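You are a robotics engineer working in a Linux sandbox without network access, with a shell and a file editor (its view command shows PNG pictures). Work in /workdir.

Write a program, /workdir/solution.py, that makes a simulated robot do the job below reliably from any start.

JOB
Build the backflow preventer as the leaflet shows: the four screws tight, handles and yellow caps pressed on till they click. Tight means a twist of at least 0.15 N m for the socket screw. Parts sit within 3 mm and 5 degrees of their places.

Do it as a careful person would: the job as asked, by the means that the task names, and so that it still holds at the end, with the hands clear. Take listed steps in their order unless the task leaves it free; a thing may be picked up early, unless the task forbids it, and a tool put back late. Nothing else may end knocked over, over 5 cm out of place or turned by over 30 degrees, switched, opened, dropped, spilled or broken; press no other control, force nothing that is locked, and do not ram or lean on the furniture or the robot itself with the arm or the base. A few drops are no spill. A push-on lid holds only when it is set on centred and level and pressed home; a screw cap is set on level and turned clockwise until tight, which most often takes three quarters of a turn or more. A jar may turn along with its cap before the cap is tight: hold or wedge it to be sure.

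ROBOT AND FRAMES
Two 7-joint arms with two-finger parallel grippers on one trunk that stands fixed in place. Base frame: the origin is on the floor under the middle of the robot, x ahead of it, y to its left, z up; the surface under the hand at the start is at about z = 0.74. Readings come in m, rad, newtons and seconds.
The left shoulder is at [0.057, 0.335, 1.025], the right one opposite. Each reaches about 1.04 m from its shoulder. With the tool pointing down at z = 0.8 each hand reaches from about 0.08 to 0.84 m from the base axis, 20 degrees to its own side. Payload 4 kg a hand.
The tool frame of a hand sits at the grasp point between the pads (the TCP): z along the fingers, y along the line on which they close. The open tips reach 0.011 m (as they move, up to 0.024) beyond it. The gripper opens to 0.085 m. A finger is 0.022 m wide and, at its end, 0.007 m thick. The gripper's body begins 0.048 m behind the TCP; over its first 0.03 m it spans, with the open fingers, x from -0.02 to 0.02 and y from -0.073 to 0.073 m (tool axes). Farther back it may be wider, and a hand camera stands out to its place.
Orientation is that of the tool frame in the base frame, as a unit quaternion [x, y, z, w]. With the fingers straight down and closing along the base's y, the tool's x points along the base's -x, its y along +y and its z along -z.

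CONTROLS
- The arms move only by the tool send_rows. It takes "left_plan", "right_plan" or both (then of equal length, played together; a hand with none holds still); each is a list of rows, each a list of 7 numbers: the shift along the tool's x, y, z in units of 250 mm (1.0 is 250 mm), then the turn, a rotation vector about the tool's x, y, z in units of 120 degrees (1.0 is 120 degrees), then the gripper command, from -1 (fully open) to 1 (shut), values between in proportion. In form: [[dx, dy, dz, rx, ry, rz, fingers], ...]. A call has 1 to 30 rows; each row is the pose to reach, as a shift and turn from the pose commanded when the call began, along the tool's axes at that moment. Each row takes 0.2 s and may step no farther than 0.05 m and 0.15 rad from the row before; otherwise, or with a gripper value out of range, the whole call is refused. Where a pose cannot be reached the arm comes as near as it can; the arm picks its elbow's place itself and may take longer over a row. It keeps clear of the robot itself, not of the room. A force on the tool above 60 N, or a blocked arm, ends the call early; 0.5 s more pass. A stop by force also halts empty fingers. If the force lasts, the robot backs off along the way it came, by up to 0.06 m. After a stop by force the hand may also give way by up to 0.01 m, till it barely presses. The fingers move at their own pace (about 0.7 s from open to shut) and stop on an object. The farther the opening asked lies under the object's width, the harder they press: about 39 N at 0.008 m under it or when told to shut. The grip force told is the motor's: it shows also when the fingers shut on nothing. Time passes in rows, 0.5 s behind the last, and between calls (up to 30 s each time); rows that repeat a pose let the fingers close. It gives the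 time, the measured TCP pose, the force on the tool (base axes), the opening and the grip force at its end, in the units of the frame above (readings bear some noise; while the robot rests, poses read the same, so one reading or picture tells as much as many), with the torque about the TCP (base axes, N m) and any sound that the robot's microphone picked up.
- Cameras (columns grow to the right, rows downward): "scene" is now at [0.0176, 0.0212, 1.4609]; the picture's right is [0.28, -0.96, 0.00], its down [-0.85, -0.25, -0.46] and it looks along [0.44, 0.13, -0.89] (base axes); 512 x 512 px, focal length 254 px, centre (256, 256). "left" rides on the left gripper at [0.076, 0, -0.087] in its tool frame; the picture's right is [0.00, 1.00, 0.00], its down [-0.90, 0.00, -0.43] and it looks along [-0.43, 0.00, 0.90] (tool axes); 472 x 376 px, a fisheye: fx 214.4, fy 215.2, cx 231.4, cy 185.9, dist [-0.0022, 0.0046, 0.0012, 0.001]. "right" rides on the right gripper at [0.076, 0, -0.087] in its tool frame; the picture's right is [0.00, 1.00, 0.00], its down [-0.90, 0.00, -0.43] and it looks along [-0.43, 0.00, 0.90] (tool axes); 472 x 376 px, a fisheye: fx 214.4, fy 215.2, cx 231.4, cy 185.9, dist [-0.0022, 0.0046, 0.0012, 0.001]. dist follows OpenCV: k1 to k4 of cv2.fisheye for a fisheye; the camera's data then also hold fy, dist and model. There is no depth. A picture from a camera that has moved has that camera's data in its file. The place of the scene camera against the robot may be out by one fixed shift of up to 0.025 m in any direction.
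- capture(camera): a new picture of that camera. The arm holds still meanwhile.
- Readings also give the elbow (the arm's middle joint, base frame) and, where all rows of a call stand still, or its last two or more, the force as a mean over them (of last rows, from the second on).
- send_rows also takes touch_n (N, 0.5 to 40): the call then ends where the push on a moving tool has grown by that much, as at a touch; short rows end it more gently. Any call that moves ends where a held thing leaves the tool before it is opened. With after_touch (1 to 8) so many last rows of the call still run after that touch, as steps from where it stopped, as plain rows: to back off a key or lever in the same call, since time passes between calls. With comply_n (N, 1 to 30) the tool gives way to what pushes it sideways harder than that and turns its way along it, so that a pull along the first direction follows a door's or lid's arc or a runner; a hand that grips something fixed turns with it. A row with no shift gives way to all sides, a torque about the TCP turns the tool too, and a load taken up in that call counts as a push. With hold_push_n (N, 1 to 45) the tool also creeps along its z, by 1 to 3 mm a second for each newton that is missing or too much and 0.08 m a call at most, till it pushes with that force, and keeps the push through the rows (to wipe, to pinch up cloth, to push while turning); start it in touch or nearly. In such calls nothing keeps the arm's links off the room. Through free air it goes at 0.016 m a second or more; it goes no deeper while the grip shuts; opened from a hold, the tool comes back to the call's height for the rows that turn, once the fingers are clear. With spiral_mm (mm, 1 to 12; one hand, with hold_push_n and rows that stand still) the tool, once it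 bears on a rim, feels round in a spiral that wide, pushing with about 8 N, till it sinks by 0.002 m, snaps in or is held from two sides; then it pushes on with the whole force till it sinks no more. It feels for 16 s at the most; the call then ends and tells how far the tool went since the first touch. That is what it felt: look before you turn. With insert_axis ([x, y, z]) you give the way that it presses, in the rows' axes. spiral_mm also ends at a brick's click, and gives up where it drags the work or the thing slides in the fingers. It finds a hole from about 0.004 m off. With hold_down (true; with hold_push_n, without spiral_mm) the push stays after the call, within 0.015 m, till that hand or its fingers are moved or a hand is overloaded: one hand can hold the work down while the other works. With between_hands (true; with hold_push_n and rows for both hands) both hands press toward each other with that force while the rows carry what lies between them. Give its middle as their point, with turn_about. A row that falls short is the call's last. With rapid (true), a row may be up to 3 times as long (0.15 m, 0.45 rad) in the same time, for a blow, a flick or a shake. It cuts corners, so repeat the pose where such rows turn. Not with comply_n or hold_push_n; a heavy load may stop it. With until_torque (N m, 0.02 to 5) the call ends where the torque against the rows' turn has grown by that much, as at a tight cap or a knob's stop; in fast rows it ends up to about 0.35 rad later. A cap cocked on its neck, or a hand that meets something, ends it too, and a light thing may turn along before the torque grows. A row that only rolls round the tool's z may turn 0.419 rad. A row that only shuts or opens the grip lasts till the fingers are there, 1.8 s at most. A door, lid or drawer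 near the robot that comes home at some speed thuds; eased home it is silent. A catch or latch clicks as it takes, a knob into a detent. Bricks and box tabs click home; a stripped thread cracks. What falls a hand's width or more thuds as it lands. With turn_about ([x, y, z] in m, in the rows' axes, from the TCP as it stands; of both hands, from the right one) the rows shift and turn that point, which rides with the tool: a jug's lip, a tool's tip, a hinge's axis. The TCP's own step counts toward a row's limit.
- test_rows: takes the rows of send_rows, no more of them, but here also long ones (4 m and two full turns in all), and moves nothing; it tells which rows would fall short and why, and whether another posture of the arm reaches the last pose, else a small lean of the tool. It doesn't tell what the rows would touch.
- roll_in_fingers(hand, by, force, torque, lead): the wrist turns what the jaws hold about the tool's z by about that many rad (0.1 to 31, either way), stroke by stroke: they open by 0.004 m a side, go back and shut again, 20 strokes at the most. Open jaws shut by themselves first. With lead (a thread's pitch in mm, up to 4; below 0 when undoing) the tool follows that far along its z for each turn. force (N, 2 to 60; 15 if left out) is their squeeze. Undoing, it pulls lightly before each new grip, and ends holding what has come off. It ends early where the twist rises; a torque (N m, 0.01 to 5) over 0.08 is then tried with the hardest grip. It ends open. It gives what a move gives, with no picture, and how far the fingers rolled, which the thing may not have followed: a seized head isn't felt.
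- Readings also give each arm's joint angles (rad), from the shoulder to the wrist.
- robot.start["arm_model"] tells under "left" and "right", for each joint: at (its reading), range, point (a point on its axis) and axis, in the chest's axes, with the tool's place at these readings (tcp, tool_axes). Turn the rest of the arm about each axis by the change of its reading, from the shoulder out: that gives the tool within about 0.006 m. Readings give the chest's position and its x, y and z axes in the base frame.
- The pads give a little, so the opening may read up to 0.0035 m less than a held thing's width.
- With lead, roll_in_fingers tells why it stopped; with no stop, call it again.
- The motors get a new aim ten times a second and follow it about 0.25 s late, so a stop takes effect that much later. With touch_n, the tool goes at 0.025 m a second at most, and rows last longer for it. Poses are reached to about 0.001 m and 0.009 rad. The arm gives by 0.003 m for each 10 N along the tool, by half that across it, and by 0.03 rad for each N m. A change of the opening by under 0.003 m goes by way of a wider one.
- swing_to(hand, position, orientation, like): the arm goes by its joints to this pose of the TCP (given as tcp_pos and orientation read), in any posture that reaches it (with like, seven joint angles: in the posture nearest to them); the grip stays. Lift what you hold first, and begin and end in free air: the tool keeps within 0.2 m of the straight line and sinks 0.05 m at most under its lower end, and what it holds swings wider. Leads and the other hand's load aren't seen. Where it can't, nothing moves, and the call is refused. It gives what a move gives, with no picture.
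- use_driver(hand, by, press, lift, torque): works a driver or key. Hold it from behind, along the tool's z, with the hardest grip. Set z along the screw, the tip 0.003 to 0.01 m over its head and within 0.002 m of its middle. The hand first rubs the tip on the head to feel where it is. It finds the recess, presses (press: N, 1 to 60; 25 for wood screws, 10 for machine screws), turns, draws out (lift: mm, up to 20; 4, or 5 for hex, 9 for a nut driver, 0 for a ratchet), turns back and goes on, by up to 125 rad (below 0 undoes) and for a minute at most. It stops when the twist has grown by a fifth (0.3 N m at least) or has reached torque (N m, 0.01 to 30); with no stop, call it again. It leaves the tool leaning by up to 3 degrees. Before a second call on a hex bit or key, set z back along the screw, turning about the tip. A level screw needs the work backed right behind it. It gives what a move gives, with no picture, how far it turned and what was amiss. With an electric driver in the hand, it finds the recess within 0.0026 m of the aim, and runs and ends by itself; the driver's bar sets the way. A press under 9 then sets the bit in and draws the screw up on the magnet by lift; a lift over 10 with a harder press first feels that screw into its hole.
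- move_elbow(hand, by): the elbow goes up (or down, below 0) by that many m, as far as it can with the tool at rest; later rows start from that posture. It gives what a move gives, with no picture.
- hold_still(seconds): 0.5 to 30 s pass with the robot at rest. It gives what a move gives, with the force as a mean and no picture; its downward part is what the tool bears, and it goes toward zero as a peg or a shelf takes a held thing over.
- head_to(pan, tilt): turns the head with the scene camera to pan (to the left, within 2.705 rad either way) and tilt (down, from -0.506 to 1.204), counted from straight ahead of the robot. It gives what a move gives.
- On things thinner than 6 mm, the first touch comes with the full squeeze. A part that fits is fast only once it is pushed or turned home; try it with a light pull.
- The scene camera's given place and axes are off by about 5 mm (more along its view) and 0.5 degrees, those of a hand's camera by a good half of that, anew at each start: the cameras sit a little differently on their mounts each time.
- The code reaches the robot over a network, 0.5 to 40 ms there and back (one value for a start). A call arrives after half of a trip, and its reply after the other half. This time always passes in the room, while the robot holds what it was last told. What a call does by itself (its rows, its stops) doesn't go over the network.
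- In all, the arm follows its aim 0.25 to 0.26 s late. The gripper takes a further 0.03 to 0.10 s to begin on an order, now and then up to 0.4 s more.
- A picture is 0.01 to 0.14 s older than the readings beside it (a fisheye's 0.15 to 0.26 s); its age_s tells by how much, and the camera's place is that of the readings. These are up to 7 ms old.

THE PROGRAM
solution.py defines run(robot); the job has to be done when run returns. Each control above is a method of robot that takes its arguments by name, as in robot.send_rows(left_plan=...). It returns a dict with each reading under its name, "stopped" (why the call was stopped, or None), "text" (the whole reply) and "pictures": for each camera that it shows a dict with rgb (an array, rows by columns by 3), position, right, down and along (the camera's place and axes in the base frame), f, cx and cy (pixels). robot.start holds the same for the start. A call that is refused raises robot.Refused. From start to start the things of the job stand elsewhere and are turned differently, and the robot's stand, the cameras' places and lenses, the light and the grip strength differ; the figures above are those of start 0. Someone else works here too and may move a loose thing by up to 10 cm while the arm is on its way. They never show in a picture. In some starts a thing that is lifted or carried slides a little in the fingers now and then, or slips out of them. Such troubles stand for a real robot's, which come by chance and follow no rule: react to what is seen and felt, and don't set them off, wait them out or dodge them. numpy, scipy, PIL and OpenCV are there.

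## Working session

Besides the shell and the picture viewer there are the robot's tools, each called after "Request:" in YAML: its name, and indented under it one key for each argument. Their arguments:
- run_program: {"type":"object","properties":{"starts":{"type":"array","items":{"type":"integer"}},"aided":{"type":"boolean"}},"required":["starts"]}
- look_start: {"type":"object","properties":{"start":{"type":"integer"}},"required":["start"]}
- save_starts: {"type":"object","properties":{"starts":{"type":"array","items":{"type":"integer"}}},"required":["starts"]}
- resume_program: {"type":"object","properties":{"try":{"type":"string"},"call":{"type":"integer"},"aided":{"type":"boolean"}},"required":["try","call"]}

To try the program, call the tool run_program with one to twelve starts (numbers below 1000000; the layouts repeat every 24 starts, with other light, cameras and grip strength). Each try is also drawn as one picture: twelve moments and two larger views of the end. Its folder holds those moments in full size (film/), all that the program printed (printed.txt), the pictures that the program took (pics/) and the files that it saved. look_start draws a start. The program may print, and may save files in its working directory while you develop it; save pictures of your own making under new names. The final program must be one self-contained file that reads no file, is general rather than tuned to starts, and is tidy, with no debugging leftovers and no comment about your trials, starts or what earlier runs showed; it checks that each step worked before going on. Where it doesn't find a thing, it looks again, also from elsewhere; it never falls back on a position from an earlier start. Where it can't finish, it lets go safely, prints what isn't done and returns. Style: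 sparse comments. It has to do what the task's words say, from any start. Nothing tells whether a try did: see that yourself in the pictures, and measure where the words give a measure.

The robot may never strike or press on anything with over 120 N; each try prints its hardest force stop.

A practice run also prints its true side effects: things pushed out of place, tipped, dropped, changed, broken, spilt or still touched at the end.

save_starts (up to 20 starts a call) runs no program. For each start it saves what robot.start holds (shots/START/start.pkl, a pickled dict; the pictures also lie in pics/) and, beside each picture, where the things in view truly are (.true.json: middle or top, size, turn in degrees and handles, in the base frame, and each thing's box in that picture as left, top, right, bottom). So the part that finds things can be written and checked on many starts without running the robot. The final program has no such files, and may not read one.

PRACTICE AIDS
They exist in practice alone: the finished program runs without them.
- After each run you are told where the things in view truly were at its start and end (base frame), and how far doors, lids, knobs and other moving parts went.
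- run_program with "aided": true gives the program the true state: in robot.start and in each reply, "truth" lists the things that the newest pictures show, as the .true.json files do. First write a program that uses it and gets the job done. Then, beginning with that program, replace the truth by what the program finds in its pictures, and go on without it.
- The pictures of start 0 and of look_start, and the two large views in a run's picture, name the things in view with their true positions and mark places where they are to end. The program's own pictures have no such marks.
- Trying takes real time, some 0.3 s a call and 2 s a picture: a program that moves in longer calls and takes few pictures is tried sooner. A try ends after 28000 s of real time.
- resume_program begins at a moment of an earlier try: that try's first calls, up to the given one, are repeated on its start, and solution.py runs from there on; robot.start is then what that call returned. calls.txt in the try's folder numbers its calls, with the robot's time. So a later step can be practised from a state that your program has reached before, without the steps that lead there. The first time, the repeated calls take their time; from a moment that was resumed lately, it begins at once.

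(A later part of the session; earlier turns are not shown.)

```bash
cd /workdir; ls; ls src dev | head -100; wc -l src/*.py; cat dev/build.sh; cat dev/debug.py
```

```text
__pycache__
dev
pics
runs
shots
solution.py
src
start0
v
dev:
build.sh
cam0.py
core.py
data.py
debug.py
e1.py
e10.py
e11.py
e12.py
e2.py
e3.py
e4.py
e5.py
e6.py
e7.py
e8.py
e9.py
edge0.py
g1.py
lg.sh
lib0.py
mont.py
sq.sh
t1.py
t10.py
t11.py
t12.py
t13.py
t14.py
t15.py
t16.py
t17.py
t18.py
t19.py
t2.py
t20.py
t21.py
t22.py
t23.py
t24.py
t25.py
t26.py
t27.py
t28.py
t29.py
t3.py
t30.py
t31.py
t4.py
t5.py
t6.py
t7.py
t8.py
t9.py
x1.py
x2.py
x3.py
x4.py
x5.py
y1.py

src:
a_geometry.py
b_models.py
c_vision.py
d_arm.py
e_finding.py
f_planning.py
g_job.py
  160 src/a_geometry.py
   31 src/b_models.py
  169 src/c_vision.py
  205 src/d_arm.py
  284 src/e_finding.py
  127 src/f_planning.py
  576 src/g_job.py
 1552 total
cd /workdir; cat src/*.py $1 dev/debug.py > solution.py; python3 -m py_compile solution.py


import pickle, time, traceback, builtins
np.set_printoptions(precision=2, suppress=True, linewidth=170)
_LOGF = open('log.txt', 'w')
_CLOCK = [0.0, 0]
def log(*a):
    builtins.print('%6.1f #%d' % tuple(_CLOCK), *a, file=_LOGF, flush=True)
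def extra(rep):
    return ' | '.join(l for l in rep['text'].split('\n') if l and not l.startswith(('time','left_','right_','chest','head','left joints','right joints')))
class Spy:
    def __init__(s, robot):
        s.r = robot; s.start = robot.start; s.Refused = robot.Refused; s.f = open('calls.pkl', 'wb')
        pickle.dump(('start', {}, robot.start), s.f)
    def __getattr__(s, name):
        def call(**kw):
            try: rep = getattr(s.r, name)(**kw)
            except s.Refused as e:
                log('REFUSED', name, e); pickle.dump((name, kw, str(e)), s.f); s.f.flush(); raise
            _CLOCK[0] = rep.get('time', _CLOCK[0]); _CLOCK[1] += 1
            pickle.dump((name, kw, rep), s.f); s.f.flush()
            if name != 'capture':
                side = kw.get('hand') or ('left' if 'left_plan' in kw else 'right')
                if side + '_tcp_pos' in rep:
                    opts = {k: v for k, v in kw.items() if 'plan' not in k and k not in ('hand', 'position', 'orientation', 'like')}
                    log('    .', name, side[0], len(kw.get(side + '_plan', ())), opts or '', np.array(rep[side + '_tcp_pos']) * 1000, 'gap %.1f' % (rep[side + '_finger_gap'] * 1000),
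                        'grip', rep[side + '_grip_force'], 'F', rep[side + '_ft_force'], 'T', rep[side + '_ft_torque'], 'q', np.array(rep[side + '_joint angles']), extra(rep)[:600])
            else: log('    . capture', kw['camera'])
            return rep
        return call
_run = run
def run(robot):
    try: _run(Spy(robot))
    except BaseException:
        log(traceback.format_exc()); raise
def _true_screw(self, arm, screw):
    rep = self.robot.capture(camera=arm.side)
    for t in rep.get('truth', ()):
        if t['name'] == 'socket screw' and np.linalg.norm(np.array(t['centre'][:2]) * 1000 - screw.pose[:2, 3]) < 8:
            return t['yaw'], t['centre'][2]
Job.true_screw = _true_screw
```

```bash
cd /workdir; cat src/a_geometry.py src/b_models.py
```

```text
"""Builds the backflow preventer. Lengths are in mm, angles in rad, forces in N."""
import math
from collections import defaultdict
from dataclasses import dataclass, replace
from functools import lru_cache
from itertools import islice, product

import cv2
import numpy as np
from scipy import ndimage
from scipy.optimize import least_squares, linear_sum_assignment
from scipy.spatial.transform import Rotation

PI = math.pi
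UP = np.array([0.0, 0.0, 1.0])
TABLE = 740.0
FLANGE_HEIGHT = 60.0
LEAFLET_LEAN = 0.61


class Failed(Exception):
    """A step did not work."""


# ---------------------------------------------------------------- frames

def frame(position=(0, 0, 0), axes=np.eye(3)):
    pose = np.eye(4)
    pose[:3, :3], pose[:3, 3] = axes, position
    return pose


def spin(x=0.0, y=0.0, z=0.0):
    return frame(axes=Rotation.from_rotvec([x, y, z]).as_matrix())


def at(x=0.0, y=0.0, z=0.0, yaw=0.0):
    c, s = math.cos(yaw), math.sin(yaw)
    return np.array([[c, -s, 0, x], [s, c, 0, y], [0, 0, 1, z], [0, 0, 0, 1.0]])


def inverse(pose):
    return frame(-pose[:3, 3] @ pose[:3, :3], pose[:3, :3].T)


def apply(pose, points):
    return np.asarray(points, float) @ pose[:3, :3].T + pose[:3, 3]


def shifted(pose, by):
    return frame(pose[:3, 3] + by, pose[:3, :3])


def wrapped(angle):
    return (angle + PI) % (2 * PI) - PI


def heading(pose):
    return math.atan2(-pose[0, 1], pose[1, 1])


def angle_between(a, b):
    return math.acos(np.clip((np.sum(a[:3, :3] * b[:3, :3]) - 1) / 2, -1, 1))


def distance(a, b):
    return float(np.linalg.norm(a[:3, 3] - b[:3, 3]))


# ---------------------------------------------------------------- shapes

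def disc(radius, low, high, x=0, y=0):
    return x, y, radius, radius, radius, low, high


def slab(half_x, half_y, low, high, x=0, y=0, corner=0):
    return x, y, half_x, half_y, corner, low, high


def rim(x, y, half_x, half_y, corner, z, step):
    """Points and tangents along a level rectangle with rounded corners."""
    points, tangents = [], []
    for k, (sx, sy) in enumerate(((1, 1), (-1, 1), (-1, -1), (1, -1))):
        centre = np.array([x + sx * (half_x - corner), y + sy * (half_y - corner), z])
        count = math.ceil(corner * PI / 2 / step)
        for a in (k + (np.arange(count) + 0.5) / max(count, 1)) * PI / 2:
            points.append(centre + corner * np.array([math.cos(a), math.sin(a), 0]))
            tangents.append([-math.sin(a), math.cos(a), 0])
        a, length = (k + 1) * PI / 2, 2 * ((half_x, half_y)[k % 2] - corner)
        out, along = np.array([math.cos(a), math.sin(a), 0]), np.array([-math.sin(a), math.cos(a), 0])
        count = math.ceil(length / step)
        for s in (np.arange(count) + 0.5) / max(count, 1) * length:
            points.append(centre + corner * out + s * along)
            tangents.append(along)
    return np.array(points), np.array(tangents)


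class Shape:
    """A union of upright prisms. Holes are circles (x, y, radius, z) on their faces."""

    def __init__(self, prisms, holes=(), step=2.0):
        self.prisms, self.holes, self.step = np.array(prisms, float), list(holes), step
        self._rims, self._widths = None, {}

    def signed_distance(self, points):
        x, y, half_x, half_y, corner, low, high = self.prisms.T
        dx = np.abs(points[..., :1] - x) - half_x + corner
        dy = np.abs(points[..., 1:2] - y) - half_y + corner
        side = np.hypot(np.maximum(dx, 0), np.maximum(dy, 0)) + np.minimum(np.maximum(dx, dy), 0) - corner
        end = np.maximum(low - points[..., 2:], points[..., 2:] - high)
        return (np.hypot(np.maximum(side, 0), np.maximum(end, 0)) + np.minimum(np.maximum(side, end), 0)).min(-1)

    def may_be_near(self, columns, limit):
        """A quick test of points, given as columns, against the shape's width at their height."""
        x, y, half_x, half_y, _, low, high = self.prisms.T
        base = low.min() - limit - 2
        if limit not in self._widths:
            levels = np.arange(base, high.max() + limit + 4)[:, None]
            there = (levels > low - limit - 1) & (levels < high + limit)
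            self._widths[limit] = [((np.abs(middle) + half + limit) * there).max(1).astype(np.float32)
                                   for middle, half in ((x, half_x), (y, half_y))]
        wide, deep = (widths.take((columns[2] - base).astype(int), mode="clip") for widths in self._widths[limit])
        return (np.abs(columns[0]) < wide) & (np.abs(columns[1]) < deep)

    def hides(self, points, eye):
        """Which points the shape covers as seen from eye."""
        rays = eye - points
        rays /= np.linalg.norm(rays, axis=1, keepdims=True)
        reach = 1.2 * 1.28 ** np.arange(19)
        return (self.signed_distance(points[:, None] + reach[:, None] * rays[:, None]) < -0.05).any(1)

    def outline(self, eye):
        """Points and tangents of the edges that show from eye."""
        if self._rims is None:
            self._rims = [rim(*p[:5], z, self.step) for p in self.prisms for z in p[5:]]
            self._rims += [rim(x, y, r, r, r, z, self.step) for x, y, r, z in self.holes]
        pieces = list(self._rims)
        for x, y, half_x, half_y, radius, low, high in self.prisms:
            way = eye[:2] - (x, y)
            if half_x == half_y == radius < np.linalg.norm(way):
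                z = np.arange(low + 1, high - 0.5, self.step)
                for sign in (-1, 1):
                    a = math.atan2(way[1], way[0]) + sign * math.acos(radius / np.linalg.norm(way))
                    foot = (x + radius * math.cos(a), y + radius * math.sin(a), 0)
                    pieces.append((foot + z[:, None] * UP, np.tile(UP, (len(z), 1))))
        points, tangents = (np.vstack(p) for p in zip(*pieces))
        seen = (self.signed_distance(points) > -0.05) & ~self.hides(points, eye)
        return points[seen], tangents[seen]

    def surface(self, step=3.0):
        rings = []
        for x, y, half_x, half_y, corner, low, high in self.prisms:
            ring = rim(x, y, half_x, half_y, corner, 0, step)[0]
            ring = np.vstack([ring, [(x + a * half_x, y + b * half_y, 0) for a in (-1, 1) for b in (-1, 1)
                                     if not corner] or ring[:1]])
            rings += [ring + z * UP for z in np.linspace(low, high, 2 + int((high - low) / step / 1.5))]
            for share in np.arange(0, 1, 2 * step / min(half_x, half_y)):
                rings.append((ring[::2] - (x, y, 0)) * share + (x, y, high))
        points = np.vstack(rings)
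        return points[self.signed_distance(points) > -0.5]


BORES = [(0, -21), (0, 21)]
SCREW_HOLES = [(-18, 58), (18, -58), (18, 58), (-18, -58)]
STEMS = [(0, -130), (0, 130)]
COCKS = [(0, -90), (0, 90), (-50, 0)]


def plate_holes(radius, z, places):
    return [(x, y, radius, z) for x, y in places]


FLANGE = Shape([slab(28, 69, -0.1, 0, corner=9)], plate_holes(15.7, 0, BORES) + plate_holes(4, 0, SCREW_HOLES), 3)
BODY = Shape([slab(28, 69, -10, 0, corner=9), slab(22, 43, -60, -10), slab(14, 185, -47, -17),
              slab(14, 7, -37, -23, x=-36), disc(6.5, -38, -12, -50, 0)]
             + [disc(8.5, -17, -4, x, y) for x, y in COCKS] + [disc(5, -4, 7, x, y) for x, y in COCKS]
             + [p for _, y in STEMS for p in (slab(18, 27, -50, -14, y=y), disc(9, -14, -4, y=y),
                                              slab(4, 4, -4, 7, y=y), slab(18, 8, -60, -14, y=y * 1.28),
                                              slab(31, 8, -60, -55, y=y * 1.28))])
SEAT = Shape([disc(15.5, 0, 19.5)], [(0, 0, 9, 19.5)])
POPPET = Shape([disc(7.6, 0, 12.4), disc(13, 12.4, 15.2), disc(7.4, 15.2, 31.8)])
GASKET = Shape([slab(27.9, 69, 0, 3.2, corner=9.5)],
               plate_holes(16, 3.2, BORES) + plate_holes(4.8, 3.2, SCREW_HOLES), 3)
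COVER = Shape([slab(28, 69, 0, 7, corner=9)] + [disc(8.7, 6, 13.3, x, y) for x, y in SCREW_HOLES]
              + [disc(19.2, 6, 31, x, y) for x, y in BORES], plate_holes(4.8, 13.3, SCREW_HOLES), 3)
SCREW = Shape([disc(4, 0, 25.3), disc(6.5, 25.3, 33)], [(0, 0, 3.3, 33)], 1.5)
HANDLE = Shape([disc(9, 0, 18.3), slab(3.4, 26.4, 2.3, 16.5)])
CAP = Shape([disc(7.3, 0, 13), disc(8, 13, 15.6)], step=1.5)
KEY_BLOCK = Shape([slab(45, 27, 0, 42)], step=3)
KEY_BAR, BAR_ON_KEY = Shape([disc(8, -47, 47)]), at(z=108) @ spin(y=PI / 2)
BODY_POINTS = BODY.surface()
```

```bash
cd /workdir; cat src/c_vision.py
```

```text
# ---------------------------------------------------------------- pictures

class View:
    """A picture with its camera. The mount holds the camera's error: shift, then turn."""

    def __init__(self, picture, mount=np.zeros(6)):
        left, _, right = np.linalg.svd(np.array([picture[k] for k in ("right", "down", "along")]).T)
        self.given = frame(1000 * np.array(picture["position"]), left @ right)
        self.rgb = np.asarray(picture["rgb"], np.float32)
        self.focal = np.array([picture["f"], picture.get("fy", picture["f"])])
        self.centre = np.array([picture["cx"], picture["cy"]])
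        self.fisheye = picture["dist"] if picture.get("model") == "fisheye" else None
        self.mount, self.blockers = mount, []
        self.free = self.inside(np.dstack(np.indices(self.rgb.shape[:2])[::-1])).astype(np.float32)
        self._field = self._white = None

    def camera(self, mount=None):
        mount = self.mount if mount is None else mount
        return self.given @ shifted(spin(*mount[3:]), mount[:3])

    @property
    def eye(self):
        return self.camera()[:3, 3]

    def project(self, points, mount=None):
        q = apply(inverse(self.camera(mount)), points)
        if self.fisheye is None:
            scale = 1 / np.maximum(q[..., 2], 1)
        else:
            radius = np.maximum(np.hypot(q[..., 0], q[..., 1]), 1e-9)
            angle = np.arctan2(radius, q[..., 2])
            scale = angle * np.polyval([*self.fisheye[::-1], 1], angle ** 2) / radius
        return q[..., :2] * scale[..., None] * self.focal + self.centre

    def inside(self, pixels):
        height, width = self.rgb.shape[:2]
        within = (np.abs(pixels - (width / 2, height / 2)) < (width / 2 - 4, height / 2 - 4)).all(-1)
        return within & ((self.fisheye is None) | (np.linalg.norm(pixels - self.centre, axis=-1) < 225))

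    def shows(self, point):
        return bool(self.sample(self.project(point[None]), self.free)[0] > 0.5)

    @property
    def white(self):
        """The colour of the table: the median of the greyish pixels."""
        if self._white is None:
            pixels = self.rgb[::3, ::3][self.free[::3, ::3] > 0]
            self._white = np.median(pixels[np.ptp(pixels, axis=1) <= 0.35 * pixels.max(1)], 0)
        return self._white

    def block(self, shape, pose):
        """Leaves out what this shape covers."""
        self.blockers.append((shape, pose))
        covered = np.zeros(self.free.shape, np.uint8)
        for prism in shape.prisms:
            ring = rim(*prism[:5], 0, 3)[0]
            levels = np.linspace(prism[5], prism[6], 2 + int((prism[6] - prism[5]) / 2))
            for polygon in self.project(apply(pose, ring + levels[:, None, None] * UP)):
                cv2.fillPoly(covered, [polygon.round().astype(np.int32)], 1)
        self.free *= 1 - cv2.dilate(covered, np.ones((3, 3)))
        return self

    def sample(self, pixels, image=None):
        pixels = pixels.astype(np.float32)
        if pixels.ndim == 2:
            return self.sample(pixels[None], image)[0]
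        return cv2.remap(self.rgb if image is None else image, pixels[..., 0], pixels[..., 1], cv2.INTER_CUBIC)

    def flatten(self, grid):
        """The picture on the points of grid, and where it shows them."""
        pixels = self.project(grid)
        return self.sample(pixels), self.sample(pixels, self.free) > 0.9

    def outline(self, shape, pose, others=()):
        """The edges of the placed shape that this picture can show, in the shape's own frame."""
        eye = self.eye
        points, tangents = shape.outline(apply(inverse(pose), eye))
        world = apply(pose, points)
        seen = self.inside(self.project(world))
        for other, place in [*self.blockers, *others]:
            back = inverse(place)
            seen[seen] = ~other.hides(apply(back, world[seen]), apply(back, eye))
        return points[seen], tangents[seen]

    def trace(self, pose, points, tangents):
        pixels = self.project(apply(pose, points))
        along = self.project(apply(pose, points + 0.1 * tangents)) - pixels
        return pixels, along / np.maximum(np.linalg.norm(along, axis=-1, keepdims=True), 1e-9)

    def agreement(self, pixels, along):
        """From -1 to 1: whether the picture has an edge at these pixels that runs this way."""
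        if self._field is None:
            field = edge_field(self.rgb)
            self._field = np.dstack([field.real, field.imag]).astype(np.float32)
        field = self.sample(pixels, self._field)
        return field[..., 0] * (along[..., 1] ** 2 - along[..., 0] ** 2) - 2 * field[..., 1] * along.prod(-1)

    def edges(self, pose, points, tangents, reach):
        """For each point: the edge found across it within reach px, its normal and a weight."""
        pixels, along = self.trace(pose, points, tangents)
        normal = along[:, ::-1] * (1, -1)
        way = np.arange(-reach - 1.5, reach + 1.51, 0.25)
        across = pixels[:, None] + way[:, None] * normal[:, None]
        profile = sum(self.sample(across + side * along[:, None]) for side in (-0.8, 0, 0.8)) / 3
        slope = 4 * np.linalg.norm(ndimage.gaussian_filter1d(profile, 2.0, axis=1, order=1), axis=2)
        peak = np.zeros(slope.shape, bool)
        peak[:, 6:-6] = (slope[:, 6:-6] >= slope[:, 5:-7]) & (slope[:, 6:-6] > slope[:, 7:-5])
        best = np.argmax(peak * np.sqrt(slope) * np.exp(-0.5 * (way / reach) ** 2), 1).clip(1, len(way) - 2)
        before, top, after = (slope[np.arange(len(best)), best + k] for k in (-1, 0, 1))
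        offset = way[best] + 0.25 * np.clip(0.5 * (before - after) / np.minimum(before - 2 * top + after, -1e-6), -1, 1)
        weight = peak.any(1) * (top > 5) * np.minimum(top / 25, 1)
        return pixels + offset[:, None] * normal, normal, weight


def plane(pose, half_x, half_y, step):
    """A grid of points in the xy plane of pose; rows run along y."""
    x, y = np.meshgrid(np.arange(-half_x, half_x + 0.01, step), np.arange(-half_y, half_y + 0.01, step))
    return apply(pose, np.dstack([x, y, 0 * x]))


def edge_field(image, blur=0.8):
    """Edge direction as a doubled angle, of length up to one whatever the contrast."""
    image = np.log(np.maximum(image, 0) + 25)
    slope = (ndimage.gaussian_filter(image, (blur, blur, 0), (0, 1, 0))
             + 1j * ndimage.gaussian_filter(image, (blur, blur, 0), (1, 0, 0)))
    return (slope ** 2).sum(2) / ((np.abs(slope) ** 2).sum(2) + (0.05 / blur) ** 2)


def stencil(points, values, step):
    half = int(np.abs(points[:, :2]).max() / step) + 2
    kernel = np.zeros((2 * half + 1, 2 * half + 1), complex)
    column, row = np.round(points[:, :2] / step).astype(int).T + half
    np.add.at(kernel, (row, column), values / len(points))
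    return kernel


def edge_match(field, points, tangents, step):
    """How well level edges, centred on each cell in turn, agree with a flattened edge field."""
    kernel = stencil(points, -(tangents[:, 0] + 1j * tangents[:, 1]) ** 2, step)
    return sum(cv2.filter2D(part(field).astype(np.float32), -1, part(kernel).astype(np.float32),
                            borderType=cv2.BORDER_CONSTANT) for part in (np.real, np.imag))


def fit(views, shape, place, spread, reaches, others=(), mount=None):
    """Finds the numbers for which the shape at place(numbers) lies on the edges in the views.

    spread says how far from zero each may be; with mount, the last six correct the camera."""
    spread = np.array(spread, float)
    scaled = np.zeros(len(spread))
    for reach in reaches:
        pose = place(scaled * spread)
        found = []
        for view in views:
            points, tangents = view.outline(shape, pose, others)
            if len(points):
                found.append((view, points, *view.edges(pose, points, tangents, reach)))

        def errors(trial):
            moved = place(trial * spread)
            camera = None if mount is None else (trial * spread)[-6:]
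            return np.concatenate([weight * ((view.project(apply(moved, points), camera) - edge) * normal).sum(1)
                                   for view, points, edge, normal, weight in found] + [0.3 * trial])

        scaled = least_squares(errors, scaled, loss="cauchy", f_scale=max(0.3, reach / 5), max_nfev=8).x
        if mount is not None:
            mount[:] = (scaled * spread)[-6:]
    return scaled * spread
```

```bash
cd /workdir; cat src/d_arm.py src/f_planning.py
```

```text
# ---------------------------------------------------------------- arms

UPPER_ARM, FOREARM, WRIST = 420.8, 314.5, 309.6
CAMERA = np.array([76.3, 0.0, -86.6])
TCP_IN_CAMERA = np.array([0.0, 31.6, 111.0])
OPEN = 85.0
TURN_UNIT = math.radians(120)


def tool(position, yaw, tilt=0.0):
    """A hand pose with a level closing line. At yaw 0 the camera is on the robot's side."""
    return at(*position, yaw) @ spin(y=PI - tilt)


def fingertip(gap):
    """How far the fingers reach beyond the TCP."""
    return float(np.interp(gap, (0, 15, 31, 44, 56, 70, 85), (23.9, 24.1, 23.4, 21.9, 19.6, 16, 11)))


def jaws(gap):
    tip, half = fingertip(gap), gap / 2
    prisms = [slab(20, 38, -80, -48)]
    for side in (-1, 1):
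        prisms += [slab(11, 3.5, tip - 40, tip, y=side * (half + 3.5)),
                   slab(11, 6.4, tip - 40, tip - 7, y=side * (half + 6.4)),
                   slab(12.5, 11, tip - 44, tip - 39, y=side * (half + 11)),
                   slab(14, 15, tip - 48, tip - 43, y=side * (half + 15)),
                   slab(14, 17.5, tip - 56, tip - 47, y=side * (half + 17.5)),
                   slab(19.5, 9, -60, tip - 55, y=side * (half * 0.6 + 10)),
                   slab(14, 13, -100, tip - 56, y=side * (half * 0.45 + 44))]
    return prisms


@lru_cache(maxsize=None)
def hand_shape(gap):
    return Shape(jaws(gap) + [disc(40, -160, -78), disc(48, -360, -160), slab(30, 15, -135, -83, x=67),
                              slab(14, 22, -122, -83, x=-43), slab(15, 44, -170, -140, x=63)])


def hand_view(picture, pose, gap, mount):
    """The camera is placed from the tool's reading, so that both hands see in one frame."""
    axes = np.array([picture[k] for k in ("right", "down", "along")]).T
    view = View(dict(picture, position=(pose[:3, 3] - axes @ TCP_IN_CAMERA) / 1000), mount)
    return view.block(Shape(jaws(gap)), pose)


def between(start, end, step=40.0, turn=None, turn_step=0.13):
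    """Poses from start (left out) to end, turning about the vertical by turn, else the short way round."""
    turn = wrapped(heading(end) - heading(start)) if turn is None else turn
    rest = Rotation.from_matrix((inverse(start) @ at(yaw=-turn) @ end)[:3, :3]).as_rotvec()
    count = max(1, math.ceil(distance(start, end) / step), math.ceil(math.hypot(turn, *rest) / turn_step))
    return [frame(start[:3, 3] + s * (end - start)[:3, 3], (at(yaw=s * turn) @ start @ spin(*s * rest))[:3, :3])
            for s in np.arange(1, count + 1) / count]


class Arm:
    def __init__(self, robot, side):
        self.robot, self.side, self.sign = robot, side, 1 if side == "left" else -1
        points = robot.start["arm_model"][side]["point"]
        self.shoulder = 1000 * (np.array([*points[0][:2], points[1][2]]) + robot.start["chest position"])
        self.mount = np.zeros(6)
        self.command = -1.0
        self.read(robot.start)

    def read(self, reply):
        self.reply, self.stopped = reply, reply["stopped"]
        self.pose = frame(1000 * np.array(reply[self.side + "_tcp_pos"]),
                          Rotation.from_quat(reply[self.side + "_orientation"]).as_matrix())
        self.gap = 1000 * reply[self.side + "_finger_gap"]
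        self.joints = np.array(reply[self.side + "_joint angles"])
        self.elbow = 1000 * np.array(reply[self.side + "_elbow"])
        self.force = np.array(reply.get(self.side + "_mean force", reply[self.side + "_ft_force"]))

    def look(self):
        picture = self.robot.capture(camera=self.side)["pictures"][self.side]
        return hand_view(picture, self.pose, self.gap, self.mount)

    def ring(self, pose):
        """The wrist as seen from the shoulder, and the level distances at which it may be."""
        wrist = pose[:3, 3] - WRIST * pose[:3, 2] - self.shoulder
        return wrist, max(255, 135 + 0.75 * wrist[2]), math.sqrt(max(724 ** 2 - wrist[2] ** 2, 0))

    def spare_reach(self, pose):
        wrist, near, far = self.ring(pose)
        return min(math.hypot(*wrist[:2]) - near, far - math.hypot(*wrist[:2]))

    def pulled_in(self, pose):
        wrist, near, far = self.ring(pose)
        level = math.hypot(*wrist[:2])
        return shifted(pose, wrist * (1, 1, 0) * (np.clip(level, near + 0.1, far - 0.1) / level - 1))

    def top_elbow(self, pose):
        wrist = self.ring(pose)[0]
        span = np.linalg.norm(wrist)
        along = (UPPER_ARM ** 2 - FOREARM ** 2 + span ** 2) / (2 * span)
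        up = UP - wrist * wrist[2] / span ** 2
        return wrist * along / span + up / np.linalg.norm(up) * math.sqrt(max(UPPER_ARM ** 2 - along ** 2, 0))

    def spare_turn(self, pose):
        """How far the wrist's joints are from their stops when the elbow is up."""
        forearm = (self.ring(pose)[0] - self.top_elbow(pose)) @ pose[:3, :3] / FOREARM
        bend = math.acos(np.clip(forearm[2], -1, 1))
        return min(abs(math.atan2(forearm[1], -forearm[0])), 3 * (2.04 - bend), 2 * bend)

    def rows(self, poses):
        steps = [inverse(self.pose) @ pose for pose in poses]
        return [[*(step[:3, 3] / 250), *(Rotation.from_matrix(step[:3, :3]).as_rotvec() / TURN_UNIT)]
                for step in steps]

    def send(self, rows, **options):
        plan = [[*map(float, row), self.command][:7] for row in rows]
        self.read(self.robot.send_rows(**{self.side + "_plan": plan}, **options))

    def follow(self, poses, settle=2, **options):
        """Goes through the poses; any stop that was not asked for is a failure."""
        poses = [p for a, b in zip([self.pose] + poses, poses) for p in between(a, b, 46, turn_step=0.14)]
        while poses:
            some, poses = between(self.pose, poses[0], 48, turn_step=0.145) + poses[1:20], poses[20:]
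            self.send(self.rows(some + some[-1:] * (0 if poses else settle)), **options)
            if self.stopped and not options:
                raise Failed(f"the {self.side} arm was stopped: {self.stopped}")
            if self.stopped:
                return
            if distance(self.pose, some[-1]) > 12 or angle_between(self.pose, some[-1]) > 0.06:
                raise Failed(f"the {self.side} arm fell short")

    def move(self, pose, step=40.0, **options):
        self.follow(between(self.pose, pose, step), **options)

    def align(self, pose, point=(0, 0, 0), tolerance=0.35):
        """Brings a point that rides with the tool exactly to where pose puts it."""
        for attempt in range(7):
            if np.linalg.norm(self.force) > 8:
                raise Failed(f"something is in the {self.side} hand's way")
            error = apply(pose, point) - apply(self.pose, point)
            if math.hypot(*error[:2]) < tolerance + 0.03 * attempt and abs(error[2]) < 0.8 \
                    and angle_between(self.pose, pose) < 0.012:
                return
            aim = pose if angle_between(self.pose, pose) > 0.006 else self.pose
            self.move(shifted(aim, apply(self.pose, point) - apply(aim, point) + error * (0.7 if attempt else 1)),
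                      settle=0)

    def across(self, goal):
        """The direct way to goal within reach, turning the way round that suits the wrist."""
        short = wrapped(heading(goal) - heading(self.pose))
        ways = [[self.pulled_in(pose) for pose in between(self.pose, goal, turn=turn)]
                for turn in (short, short - math.copysign(2 * PI, short))]
        return max(ways, key=lambda way: min(0.45, *map(self.spare_turn, way)))

    def glide(self, goal):
        self.follow(self.across(self.pulled_in(goal)))
        self.raise_elbow()

    def level(self, height, step=12.0, settle=0):
        """Up or down to this height, as straight as the reach allows."""
        goal = shifted(self.pose, (height - self.pose[2, 3]) * UP)
        self.follow([self.pulled_in(pose) for pose in between(self.pose, goal, step)], settle)

    def aim_fingers(self, gap):
        self.command = float(np.clip(1 - 2 * gap / OPEN, -1, 1))

    def fingers(self, gap):
        self.aim_fingers(gap)
        self.send([[0] * 6])

    def roll(self, angle, **options):
        count = math.ceil(abs(angle) / 0.4)
        self.send([[0, 0, 0, 0, 0, s * angle / TURN_UNIT] for s in np.arange(1, count + 1) / count], **options)

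    def ratchet(self, count, stroke, lead):
        """Shuts the fingers, rolls clockwise, opens them as they were and rolls back, count times."""
        rows, shares = [], np.linspace(0, 1, 5)
        for k in range(count):
            rows += [[0, 0, (k + s) * lead / 250, 0, 0, s * stroke / TURN_UNIT, 1] for s in shares]
            rows += [[0, 0, (k + 1) * lead / 250, 0, 0, s * stroke / TURN_UNIT] for s in shares[::-1]]
        self.send(rows)

    def relax(self):
        """Gives way until the tool bears next to nothing."""
        for _ in range(3):
            self.read(self.robot.hold_still(seconds=0.5))
            if np.linalg.norm(self.force) < 2.5:
                return
            self.send(self.rows([shifted(self.pose, self.force * (0.15, 0.15, 0.3))]))

    def swing(self, pose, joints):
        self.read(self.robot.swing_to(hand=self.side, position=list(map(float, pose[:3, 3] / 1000)), like=joints,
                                      orientation=list(map(float, Rotation.from_matrix(pose[:3, :3]).as_quat()))))

    def raise_elbow(self):
        missing = self.shoulder[2] + self.top_elbow(self.pose)[2] - self.elbow[2]
        if missing > 12:
            self.read(self.robot.move_elbow(hand=self.side, by=float(missing - 2) / 1000))

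    def azimuth(self, point):
        return math.atan2(point[1] - self.shoulder[1], point[0] - self.shoulder[0])

    def rest_pose(self):
        return tool((400, 580 * self.sign, 1000), PI + 0.63 * self.sign)

    def unfold(self):
        """From any posture in free air to the rest pose, with the elbow up."""
        self.swing(self.rest_pose(), [-0.63, 0.32, 0, 1.55, 0, 1.27, 0])


# ---------------------------------------------------------------- planning

LOOK_BACK = 50.0


class Surroundings:
    """Points to keep clear of near a place: those of known things, and those of clutter, which are less sure."""

    def __init__(self, known, clutter, centre):
        known, clutter = (cloud[np.linalg.norm(cloud[:, :2] - centre[:2], axis=1) < 220] for cloud in (known, clutter))
        self.cloud = np.vstack([known, clutter]).T.astype(np.float32, order="C")
        self.known = len(known)

    def clearances(self, shape, pose, limit=7.0):
        back = inverse(pose).astype(np.float32)
        local = back[:3, :3] @ self.cloud + back[:3, 3:]
        near = np.flatnonzero(shape.may_be_near(local, limit))
        gaps = shape.signed_distance(local[:, near].T)
        return gaps[near < self.known].min(initial=limit), gaps[near >= self.known].min(initial=limit)

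    def cost(self, shape, poses):
        worst = 0
        for pose in poses:
            known, clutter = self.clearances(shape, pose)
            if known < 0.5:
                return math.inf
            worst = max(worst, (7 - known) ** 2 / 8 + 2 / known - 2 / 7 + min((7 - clutter) ** 2 / 12, 15))
        return worst


@dataclass
class Option:
    cost: float = math.inf
    arm: Arm = None
    grasp: np.ndarray = None
    width: float = 0.0
    margin: float = 0.0
    release: np.ndarray = None


def cheapest(options):
    return min(options, key=lambda option: option.cost, default=Option())


def posture_cost(arm, poses):
    reach = min(map(arm.spare_reach, poses))
    turn = min(map(arm.spare_turn, poses)) if reach > 0 else 0
    if turn < 0.55:
        return math.inf
    twist = abs(wrapped(heading(poses[0]) - arm.azimuth(poses[0][:3, 3]) - PI))
    return 4 * max(1.1 - turn, 0) + max(20 - reach, 0) / 10 + 0.3 * twist


def best_of_each(arms, kind, pose, grips, way_from, rate):
    """For each arm and grip, the best option over all turns of the hand about the part at pose."""
    best = defaultdict(Option)
    for grip, yaw in product(grips, np.arange(24) * PI / 12 if kind.round else (PI / 2, -PI / 2)):
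        way = way_from(pose @ at(yaw=yaw) @ grip.pose)
        costs = {arm: posture_cost(arm, way[:2]) for arm in arms}
        if any(cost < best[arm, grip].cost for arm, cost in costs.items()):
            near, margin = rate(way, grip.width)
            for arm, cost in costs.items():
                best[arm, grip] = cheapest([best[arm, grip], Option(cost + near, arm, way[0], grip.width, margin)])
    return best


def way_out(grasp):
    """A grasp, the pose from which the hand looks at it, and others that it passes on leaving."""
    back = [grasp @ at(z=-step) for step in (0, LOOK_BACK, 12, 28)]
    return back + [shifted(back[1], height * UP) for height in (30, 60)]


def hidden(part, eye, built):
    """The share of a part's top that the built things cover."""
    spots = apply(part.pose, part.kind.spots)
    return np.any([shape.hides(apply(inverse(pose), spots), apply(inverse(pose), eye)) for shape, pose in built],
                  0).mean()


def grasps(arms, part, built, surroundings, grips, margins=(14,)):
    near = [(shape, pose) for shape, pose in built if shape in (BODY, COVER)]

    def rate(way, width):
        cost, margin = min((surroundings.cost(hand_shape(width + m), way) + (14 - m) / 3, m) for m in margins)
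        if cost < math.inf:
            cost += 8 * hidden(part, apply(way[1], CAMERA), near)
            cost += 0.3 * surroundings.cost(part.kind.shape, [pose @ inverse(way[0]) @ part.pose for pose in way[1:]])
        return cost, margin

    return best_of_each(arms, part.kind, part.pose, grips, way_out, rate)


def releases(arms, kind, place, surroundings, grips):
    return best_of_each(arms, kind, place, grips,
                        lambda pose: [shifted(pose, lift * UP) for lift in (0, kind.hover + 8, 70)],
                        lambda way, width: (surroundings.cost(hand_shape(width + 7), way), 7))


def combine(picks, puts, current, care=1.0):
    return cheapest(replace(pick, release=puts[arm, grip].grasp,
                            cost=pick.cost + puts[arm, grip].cost + care * grip.cost + (arm is not current))
                    for (arm, grip), pick in picks.items())


def best_drag(arms, part, surroundings):
    """How to draw a part out of a corner with the shut fingers' lower edge on its top."""
    kind, hand = part.kind, hand_shape(0)
    top = apply(part.pose, kind.shape.prisms[:, 6].max() * UP)
    middle = -11 if kind.name == "seat" else 0
    ways = []
    for angle in np.arange(24) * PI / 12:
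        shift = 45 * np.array([math.cos(angle), math.sin(angle), 0])
        if all(surroundings.clearances(kind.shape, shifted(part.pose, s * shift))[0] > 0.5 for s in (0.15, 0.3, 0.6)):
            room = min(surroundings.clearances(kind.shape, shifted(part.pose, shift), 40))
            ways.append(((40 - room) / 4, shift))
    options, ways = [], sorted(ways, key=lambda way: way[0])[:3]
    for tilt, yaw, beyond, aside in product((-0.5, -0.8, -1.0, -1.15), np.arange(36) * PI / 18, (1.5, -1),
                                            (0, -4, 4, -6.5, 6.5)):
        press = at(*top, yaw) @ tool((-middle - beyond, aside, 0), 0, tilt) @ at(11, 0, -fingertip(0))
        cost = surroundings.cost(hand, way_out(press)) + 3 * abs(tilt) + abs(aside) / 6 + (beyond < 0)
        for arm, (cramped, shift) in product(arms, ways if cost < math.inf else ()):
            way = [shifted(press, s * shift) for s in (0, 0.3, 0.6, 1)]
            total = cost + cramped + posture_cost(arm, way + way_out(press)[1:2]) + surroundings.cost(hand, way[1:]) / 2
            options.append(Option(total, arm, press, release=way[-1]))
    return cheapest(options)
```

```bash
cd /workdir; cat src/e_finding.py
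```

```text
# ---------------------------------------------------------------- finding the bench

AREA = 260, 420


def ramp(value, low, high):
    return np.clip((value - low) / (high - low), 0, 1)


def tints(image, white):
    """Log colour channels against the white of the picture."""
    logs = np.log(np.maximum(image, 0) + 12) - np.log(white + 12)
    return logs[..., 0], logs[..., 1], logs[..., 2]


def find_body(view):
    """The body's rough pose in a picture of the head camera, and how well the brass fits it."""
    grid = plane(at(600, 0, TABLE + 45), 600, 700, 4)
    image, seen = view.flatten(grid)
    red, green, blue = tints(image, view.white)
    brass = (ramp(red - blue, 0.3, 0.65) * ramp(green - blue, 0.1, 0.3) * ramp(red - green, 0, 0.1) * seen)
    best = (-1, None)
    for yaw in np.radians(np.arange(-88, 89, 2)):
        x, y, _ = np.moveaxis(np.abs(plane(at(yaw=-yaw), 200, 200, 4)), -1, 0)
        body = ((x < 16) & (y < 170)) | ((x < 28) & (y < 69))
        beside = (x > 26) & (x < 55) & (y < 190) & ~body
        score = cv2.filter2D(brass, -1, body / body.sum() - 0.7 * beside / beside.sum(),
                             borderType=cv2.BORDER_CONSTANT)
        cell = np.unravel_index(score.argmax(), score.shape)
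        if score[cell] > best[0]:
            best = score[cell], at(*grid[cell][:2], TABLE + FLANGE_HEIGHT, yaw) @ at(12, 0)
    return best


def find_flange(views, guess):
    grid = plane(guess, 110, 150, 1.5)
    fields = [(edge_field(image, 1.3) * seen, seen) for image, seen in (view.flatten(grid) for view in views)]
    field = sum(f for f, _ in fields) / np.maximum(sum(seen for _, seen in fields), 2)
    points, tangents = FLANGE.outline(1e4 * UP)
    best = (-1, None)
    for yaw in np.radians(np.arange(-10, 11, 2)):
        score = edge_match(field, apply(at(yaw=yaw), points), apply(at(yaw=yaw), tangents), 1.5)
        cell = np.unravel_index(score.argmax(), score.shape)
        if score[cell] > best[0]:
            best = score[cell], at(*grid[cell], heading(guess) + yaw)
    return best


def calibrate(views, body, mount, spread):
    """Fits a camera's mount and the body's pose to the flange together."""
    numbers = fit(views, FLANGE, lambda n: body @ at(*n[:4]), [*spread, 3, 3, 3, 0.006, 0.006, 0.006],
                  (6, 4, 3, 2, 1.5, 1.5), mount=mount)
    return body @ at(*numbers[:4])


def find_leaflet(views, body):
    """The leaflet is the leaning plane behind the body on which the views' print coincides."""
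    prints = []
    for view in views:
        grey = np.log(view.rgb.mean(2) + 12)
        detail = ndimage.gaussian_filter(grey, 2, (0, 1))
        prints.append(view.free * detail / np.sqrt(ndimage.gaussian_filter(detail ** 2, 6) + 0.0002))
    sheet = plane(spin(y=LEAFLET_LEAN - PI / 2) @ at(85, -20), 70, 190, 5)

    def foot(away, yaw):
        return body @ at(away, 0, -FLANGE_HEIGHT, yaw)

    def match(trial):
        samples = [view.sample(view.project(apply(foot(*trial), sheet)), p) for view, p in zip(views, prints)]
        return np.mean(sum(samples) ** 2 - sum(s ** 2 for s in samples))

    away, yaw = max(product(range(25, 220, 6), np.arange(-0.5, 0.51, 0.04)), key=match)
    best = max(product(away + np.arange(-4, 5, 2), yaw + np.arange(-0.03, 0.031, 0.015)), key=match)
    return match(best), foot(*best)


def find_clutter(views, area):
    """Points above the grey table that look coloured from all sides: blocks, tubes and tools."""
    coloured = [(np.ptp(tints(view.rgb, view.white), axis=0) > 0.38).astype(np.float32) for view in views]
    cloud = []
    for height in range(4, 140, 10):
        grid = plane(area @ at(z=height), *AREA, 4)
        votes = seen_by = 0
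        for view, mask in zip(views, coloured):
            pixels = view.project(grid)
            seen = view.sample(pixels, view.free) > 0.9
            votes, seen_by = votes + seen * (view.sample(pixels, mask) > 0.5), seen_by + seen
        cloud.append(grid[(seen_by >= 3) & (votes >= 0.8 * seen_by)])
    return np.vstack(cloud)


# ---------------------------------------------------------------- finding the parts

def redness(red, green, blue):
    return ramp(red - green, 0.1, 0.4) * ramp(blue - green, -0.45, -0.25)


def yellowness(red, green, blue):
    return ramp(np.minimum(red, green) - blue, 0.15, 0.5) * ramp(green - red, -0.4, -0.25)


def blueness(red, green, blue):
    return ramp(blue - red, 0.25, 0.55)


def greenness(red, green, blue):
    return ramp(green - np.maximum(red, blue), 0.04, 0.15)


def greyness(red, green, blue):
    return ramp(np.maximum(np.abs(red - blue), np.abs(red - green)), 0.5, 0.3)


def paleness(red, green, blue):
    return greyness(red, green, blue) * ramp(green, -1.2, -0.7)


def darkness(red, green, blue):
    return greyness(red, green, blue) * ramp(green, -0.2, -0.6)


def around(radius, z):
    return [(radius * math.cos(a), radius * math.sin(a), z) for a in np.arange(8) * PI / 4]


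def plate_spots(z):
    return [(x, y, z) for x in (-22, 22) for y in (-42, 0, 42)] + [(0, y, z) for y in (-62, -48, 48, 62)]


@dataclass(eq=False)
class Grip:
    width: float
    pose: np.ndarray    # of the tool, on the upright part
    cost: float
    plain: bool


def grips(width, tip, low, high, twists=(0,)):
    """Grips with the fingertips at height tip and the pads between low and high: tilted, shifted and twisted."""
    pad = [(x, 0, -z) for x in np.arange(-10.75, 11, 0.5) for z in np.arange(0.25, 30, 0.5)]
    found = []
    for tilt in (0, -0.15, 0.15, -0.22, -0.3, 0.3, -0.45, 0.45, -0.6, 0.6, -0.75):
        tips = tool((0, 0, max(tip, low + 11 * abs(math.sin(tilt)))), 0, tilt)
        x, _, z = apply(tips, pad).T
        covered = x[z < high]
        for shift, twist in product((0, -5, 5, -9.5, 9.5), twists):
            offset = shift - covered.mean()
            if np.sum(np.abs(covered + offset) < 1) >= 24:
                pose = at(yaw=twist) @ shifted(tips, (offset, 0, 0)) @ at(z=-fingertip(width))
                found.append(Grip(width, pose, 7 * abs(tilt) + (shift / 4) ** 2 + 3 * abs(twist),
                                  not shift and not twist and tilt not in (-0.22, -0.75)))
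    return found


@dataclass(eq=False)
class Kind:
    name: str
    shape: Shape
    colour: object
    spots: list         # where its colour shows
    level: float        # height of its clearest rim
    grips: list = ()
    places: list = ()   # on the body
    home: float = 0.0   # height of its foot there
    entry: float = 0.0  # lift at which it meets its counterpart
    hover: float = 0.0  # lift at which it is clear of the body
    rest: float = 0.0   # height of its foot on the bench
    round: bool = True
    clicks: bool = False

    def __post_init__(self):
        self.spots, self.points = np.array(self.spots, float), self.shape.surface()
        self.plain_grips = [grip for grip in self.grips if grip.plain]

    def tinted(self, image, white):
        """How much each pixel has this colour; where the picture is burnt out, it may."""
        burnt = ramp(np.minimum(image[..., 0], image[..., 1]), 240, 252)
        return np.maximum(self.colour(*tints(image, white)), (self.colour is yellowness) * 0.6 * burnt)


KINDS = {kind.name: kind for kind in (
    Kind("seat", SEAT, paleness, around(12, 19.5), 19.5, grips(31, 11.5, 11, 19.5), BORES, -10, 10, 22),
    Kind("poppet", POPPET, redness, around(10.5, 15.2) + around(3, 31.8), 15.2, grips(14.8, 19, 17, 31.8),
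         BORES, -2, 11.5, 15),
    Kind("gasket", GASKET, greenness, plate_spots(3.2), 3.2, grips(55.8, -1.5, -6, 3.2), [(0, 0)], 0, 9.5, 34,
         rest=18, round=False),
    Kind("cover", COVER, darkness, plate_spots(7), 7, grips(56, 2, 1.3, 7), [(0, 0)], 3, 6.5, 31, round=False),
    Kind("screw", SCREW, paleness, around(5, 33), 33, grips(13, 24.5, 21, 33), SCREW_HOLES, -1, 17.3, 21),
    Kind("handle", HANDLE, blueness, around(5, 18) + [(0, y, 16.5) for y in (-22, -15, 15, 22)], 16.5,
         grips(18, 5, 2, 18, (0, -0.3, 0.3)) + grips(52.8, 11.5, 9, 16.5, (PI / 2,)), STEMS, -3, 10, 14,
         round=False, clicks=True),
    Kind("cap", CAP, yellowness, around(5, 15.6) + around(4, 4)[::2], 15.6, grips(16, 5, 2, 15.6), COCKS, -3, 10, 14,
         clicks=True))}
BLOCK = Kind("key block", KEY_BLOCK, yellowness, [(x, y, 42) for x in (-36, -12, 12, 36) for y in (-21, 21)], 42,
             round=False)
KEY = Kind("key", Shape([disc(3.3, 0, 84), disc(7, 84, 100), slab(48, 8, 100, 116)]), None, [], 116,
           entry=32, hover=40, round=False)


@dataclass(eq=False)
class Part:
    kind: Kind
    pose: np.ndarray

    @property
    def points(self):
        return apply(self.pose, self.kind.points)

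    def overlaps(self, other):
        return other.kind.shape.signed_distance(apply(inverse(other.pose), self.points)).min() < -1.5


def sharpness(view, point):
    """How much a view counts for a thing at this point: near and steep views count most."""
    way = view.eye - point
    span = np.linalg.norm(way, axis=-1)
    return (200 / np.maximum(span, 170)) ** 2 * (way[..., 2] / span) ** 2


def likeness(views, kind, pose, others=()):
    """From 0 to 1: how well the views show this part at this pose; and how much they could tell."""
    edges = colour = weights = 0
    for view in views:
        points, tangents = view.outline(kind.shape, pose, others)
        spots = view.project(apply(pose, kind.spots))
        if len(points) < 12:
            continue
        shown = view.inside(spots)
        weight = sharpness(view, pose[:3, 3]) * shown.mean() * len(points)
        edges += weight * view.agreement(*view.trace(pose, points, tangents)).mean()
        colour += weight * (kind.tinted(view.sample(spots), view.white) * shown).sum() / max(shown.sum(), 1)
        weights += weight
    return (max(edges, 0) / weights * ramp(colour / weights, 0.15, 0.7) if weights else 0), weights


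def refine(views, kind, pose, reaches=(3, 2, 1.5), others=()):
    views = sorted(views, key=lambda view: -sharpness(view, pose[:3, 3]) * view.shows(pose[:3, 3] + kind.level * UP))[:5]
    x, y, yaw = fit(views, kind.shape, lambda n: pose @ at(n[0], n[1], 0, n[2]),
                    [5, 5, 1e-4 if kind.round else 0.1], reaches, others)
    pose = pose @ at(x, y, 0, yaw)
    return likeness(views, kind, pose, others)[0], pose


def propose(views, kind, area, half_x, half_y, count, step=1.5):
    """The likeliest upright poses of a part in an area of the table."""
    grid = plane(area @ at(z=kind.rest + kind.level), half_x, half_y, step)
    field = colour = total = 0
    for view in views:
        image, seen = view.flatten(grid)
        weight = ndimage.binary_erosion(seen, iterations=2) * sharpness(view, grid)
        field, total = field + weight * edge_field(image, 1.0), total + weight
        colour = colour + weight * kind.tinted(image, view.white)
    field, colour = field / (total + 0.05), (colour / (total + 0.01)).astype(np.float32)
    points, tangents = kind.shape.outline(1e4 * UP)
    level, spots = np.abs(points[:, 2] - kind.level) < 2, kind.spots[kind.spots[:, 2] > kind.level - 1]
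    yaws = [0] if kind.round else np.arange(0, PI, 3.0 / np.abs(points[:, 1]).max())
    scores = []
    for yaw in yaws:
        turn = at(yaw=yaw)
        tinted = cv2.filter2D(colour, -1, stencil(apply(turn, spots), 1, step).real.astype(np.float32))
        scores.append(edge_match(field, apply(turn, points[level]), apply(turn, tangents[level]), step)
                      * ramp(tinted, 0.1, 0.7))
    best, turns = np.max(scores, 0), np.argmax(scores, 0)
    peaks = np.argwhere((best == ndimage.maximum_filter(best, 9)) & (best > 0.1))
    return [at(*grid[row, column][:2], area[2, 3] + kind.rest, heading(area) + yaws[turns[row, column]])
            for row, column in sorted(peaks, key=lambda cell: -best[tuple(cell)])[:count]]


def find_parts(views, area, wanted):
    """The loose parts; wanted tells how many of each kind are left."""
    found = []
    for kind, count in wanted.items():
        for pose in propose(views, kind, area, *AREA, count + 5) if count else ():
            score, pose = refine(views, kind, pose)
            found.append((score, Part(kind, pose)))
    parts = []
    for score, part in sorted(found, key=lambda pair: -pair[0]):
        if score > 0.22 and sum(p.kind is part.kind for p in parts) < wanted[part.kind] \
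                and not any(part.overlaps(p) or p.overlaps(part) for p in parts):
            parts.append(part)
            log('   found', part.kind.name, '%.2f' % score, part.pose[:3, 3], '%.0f' % np.degrees(heading(part.pose)))  #D
    return parts
```

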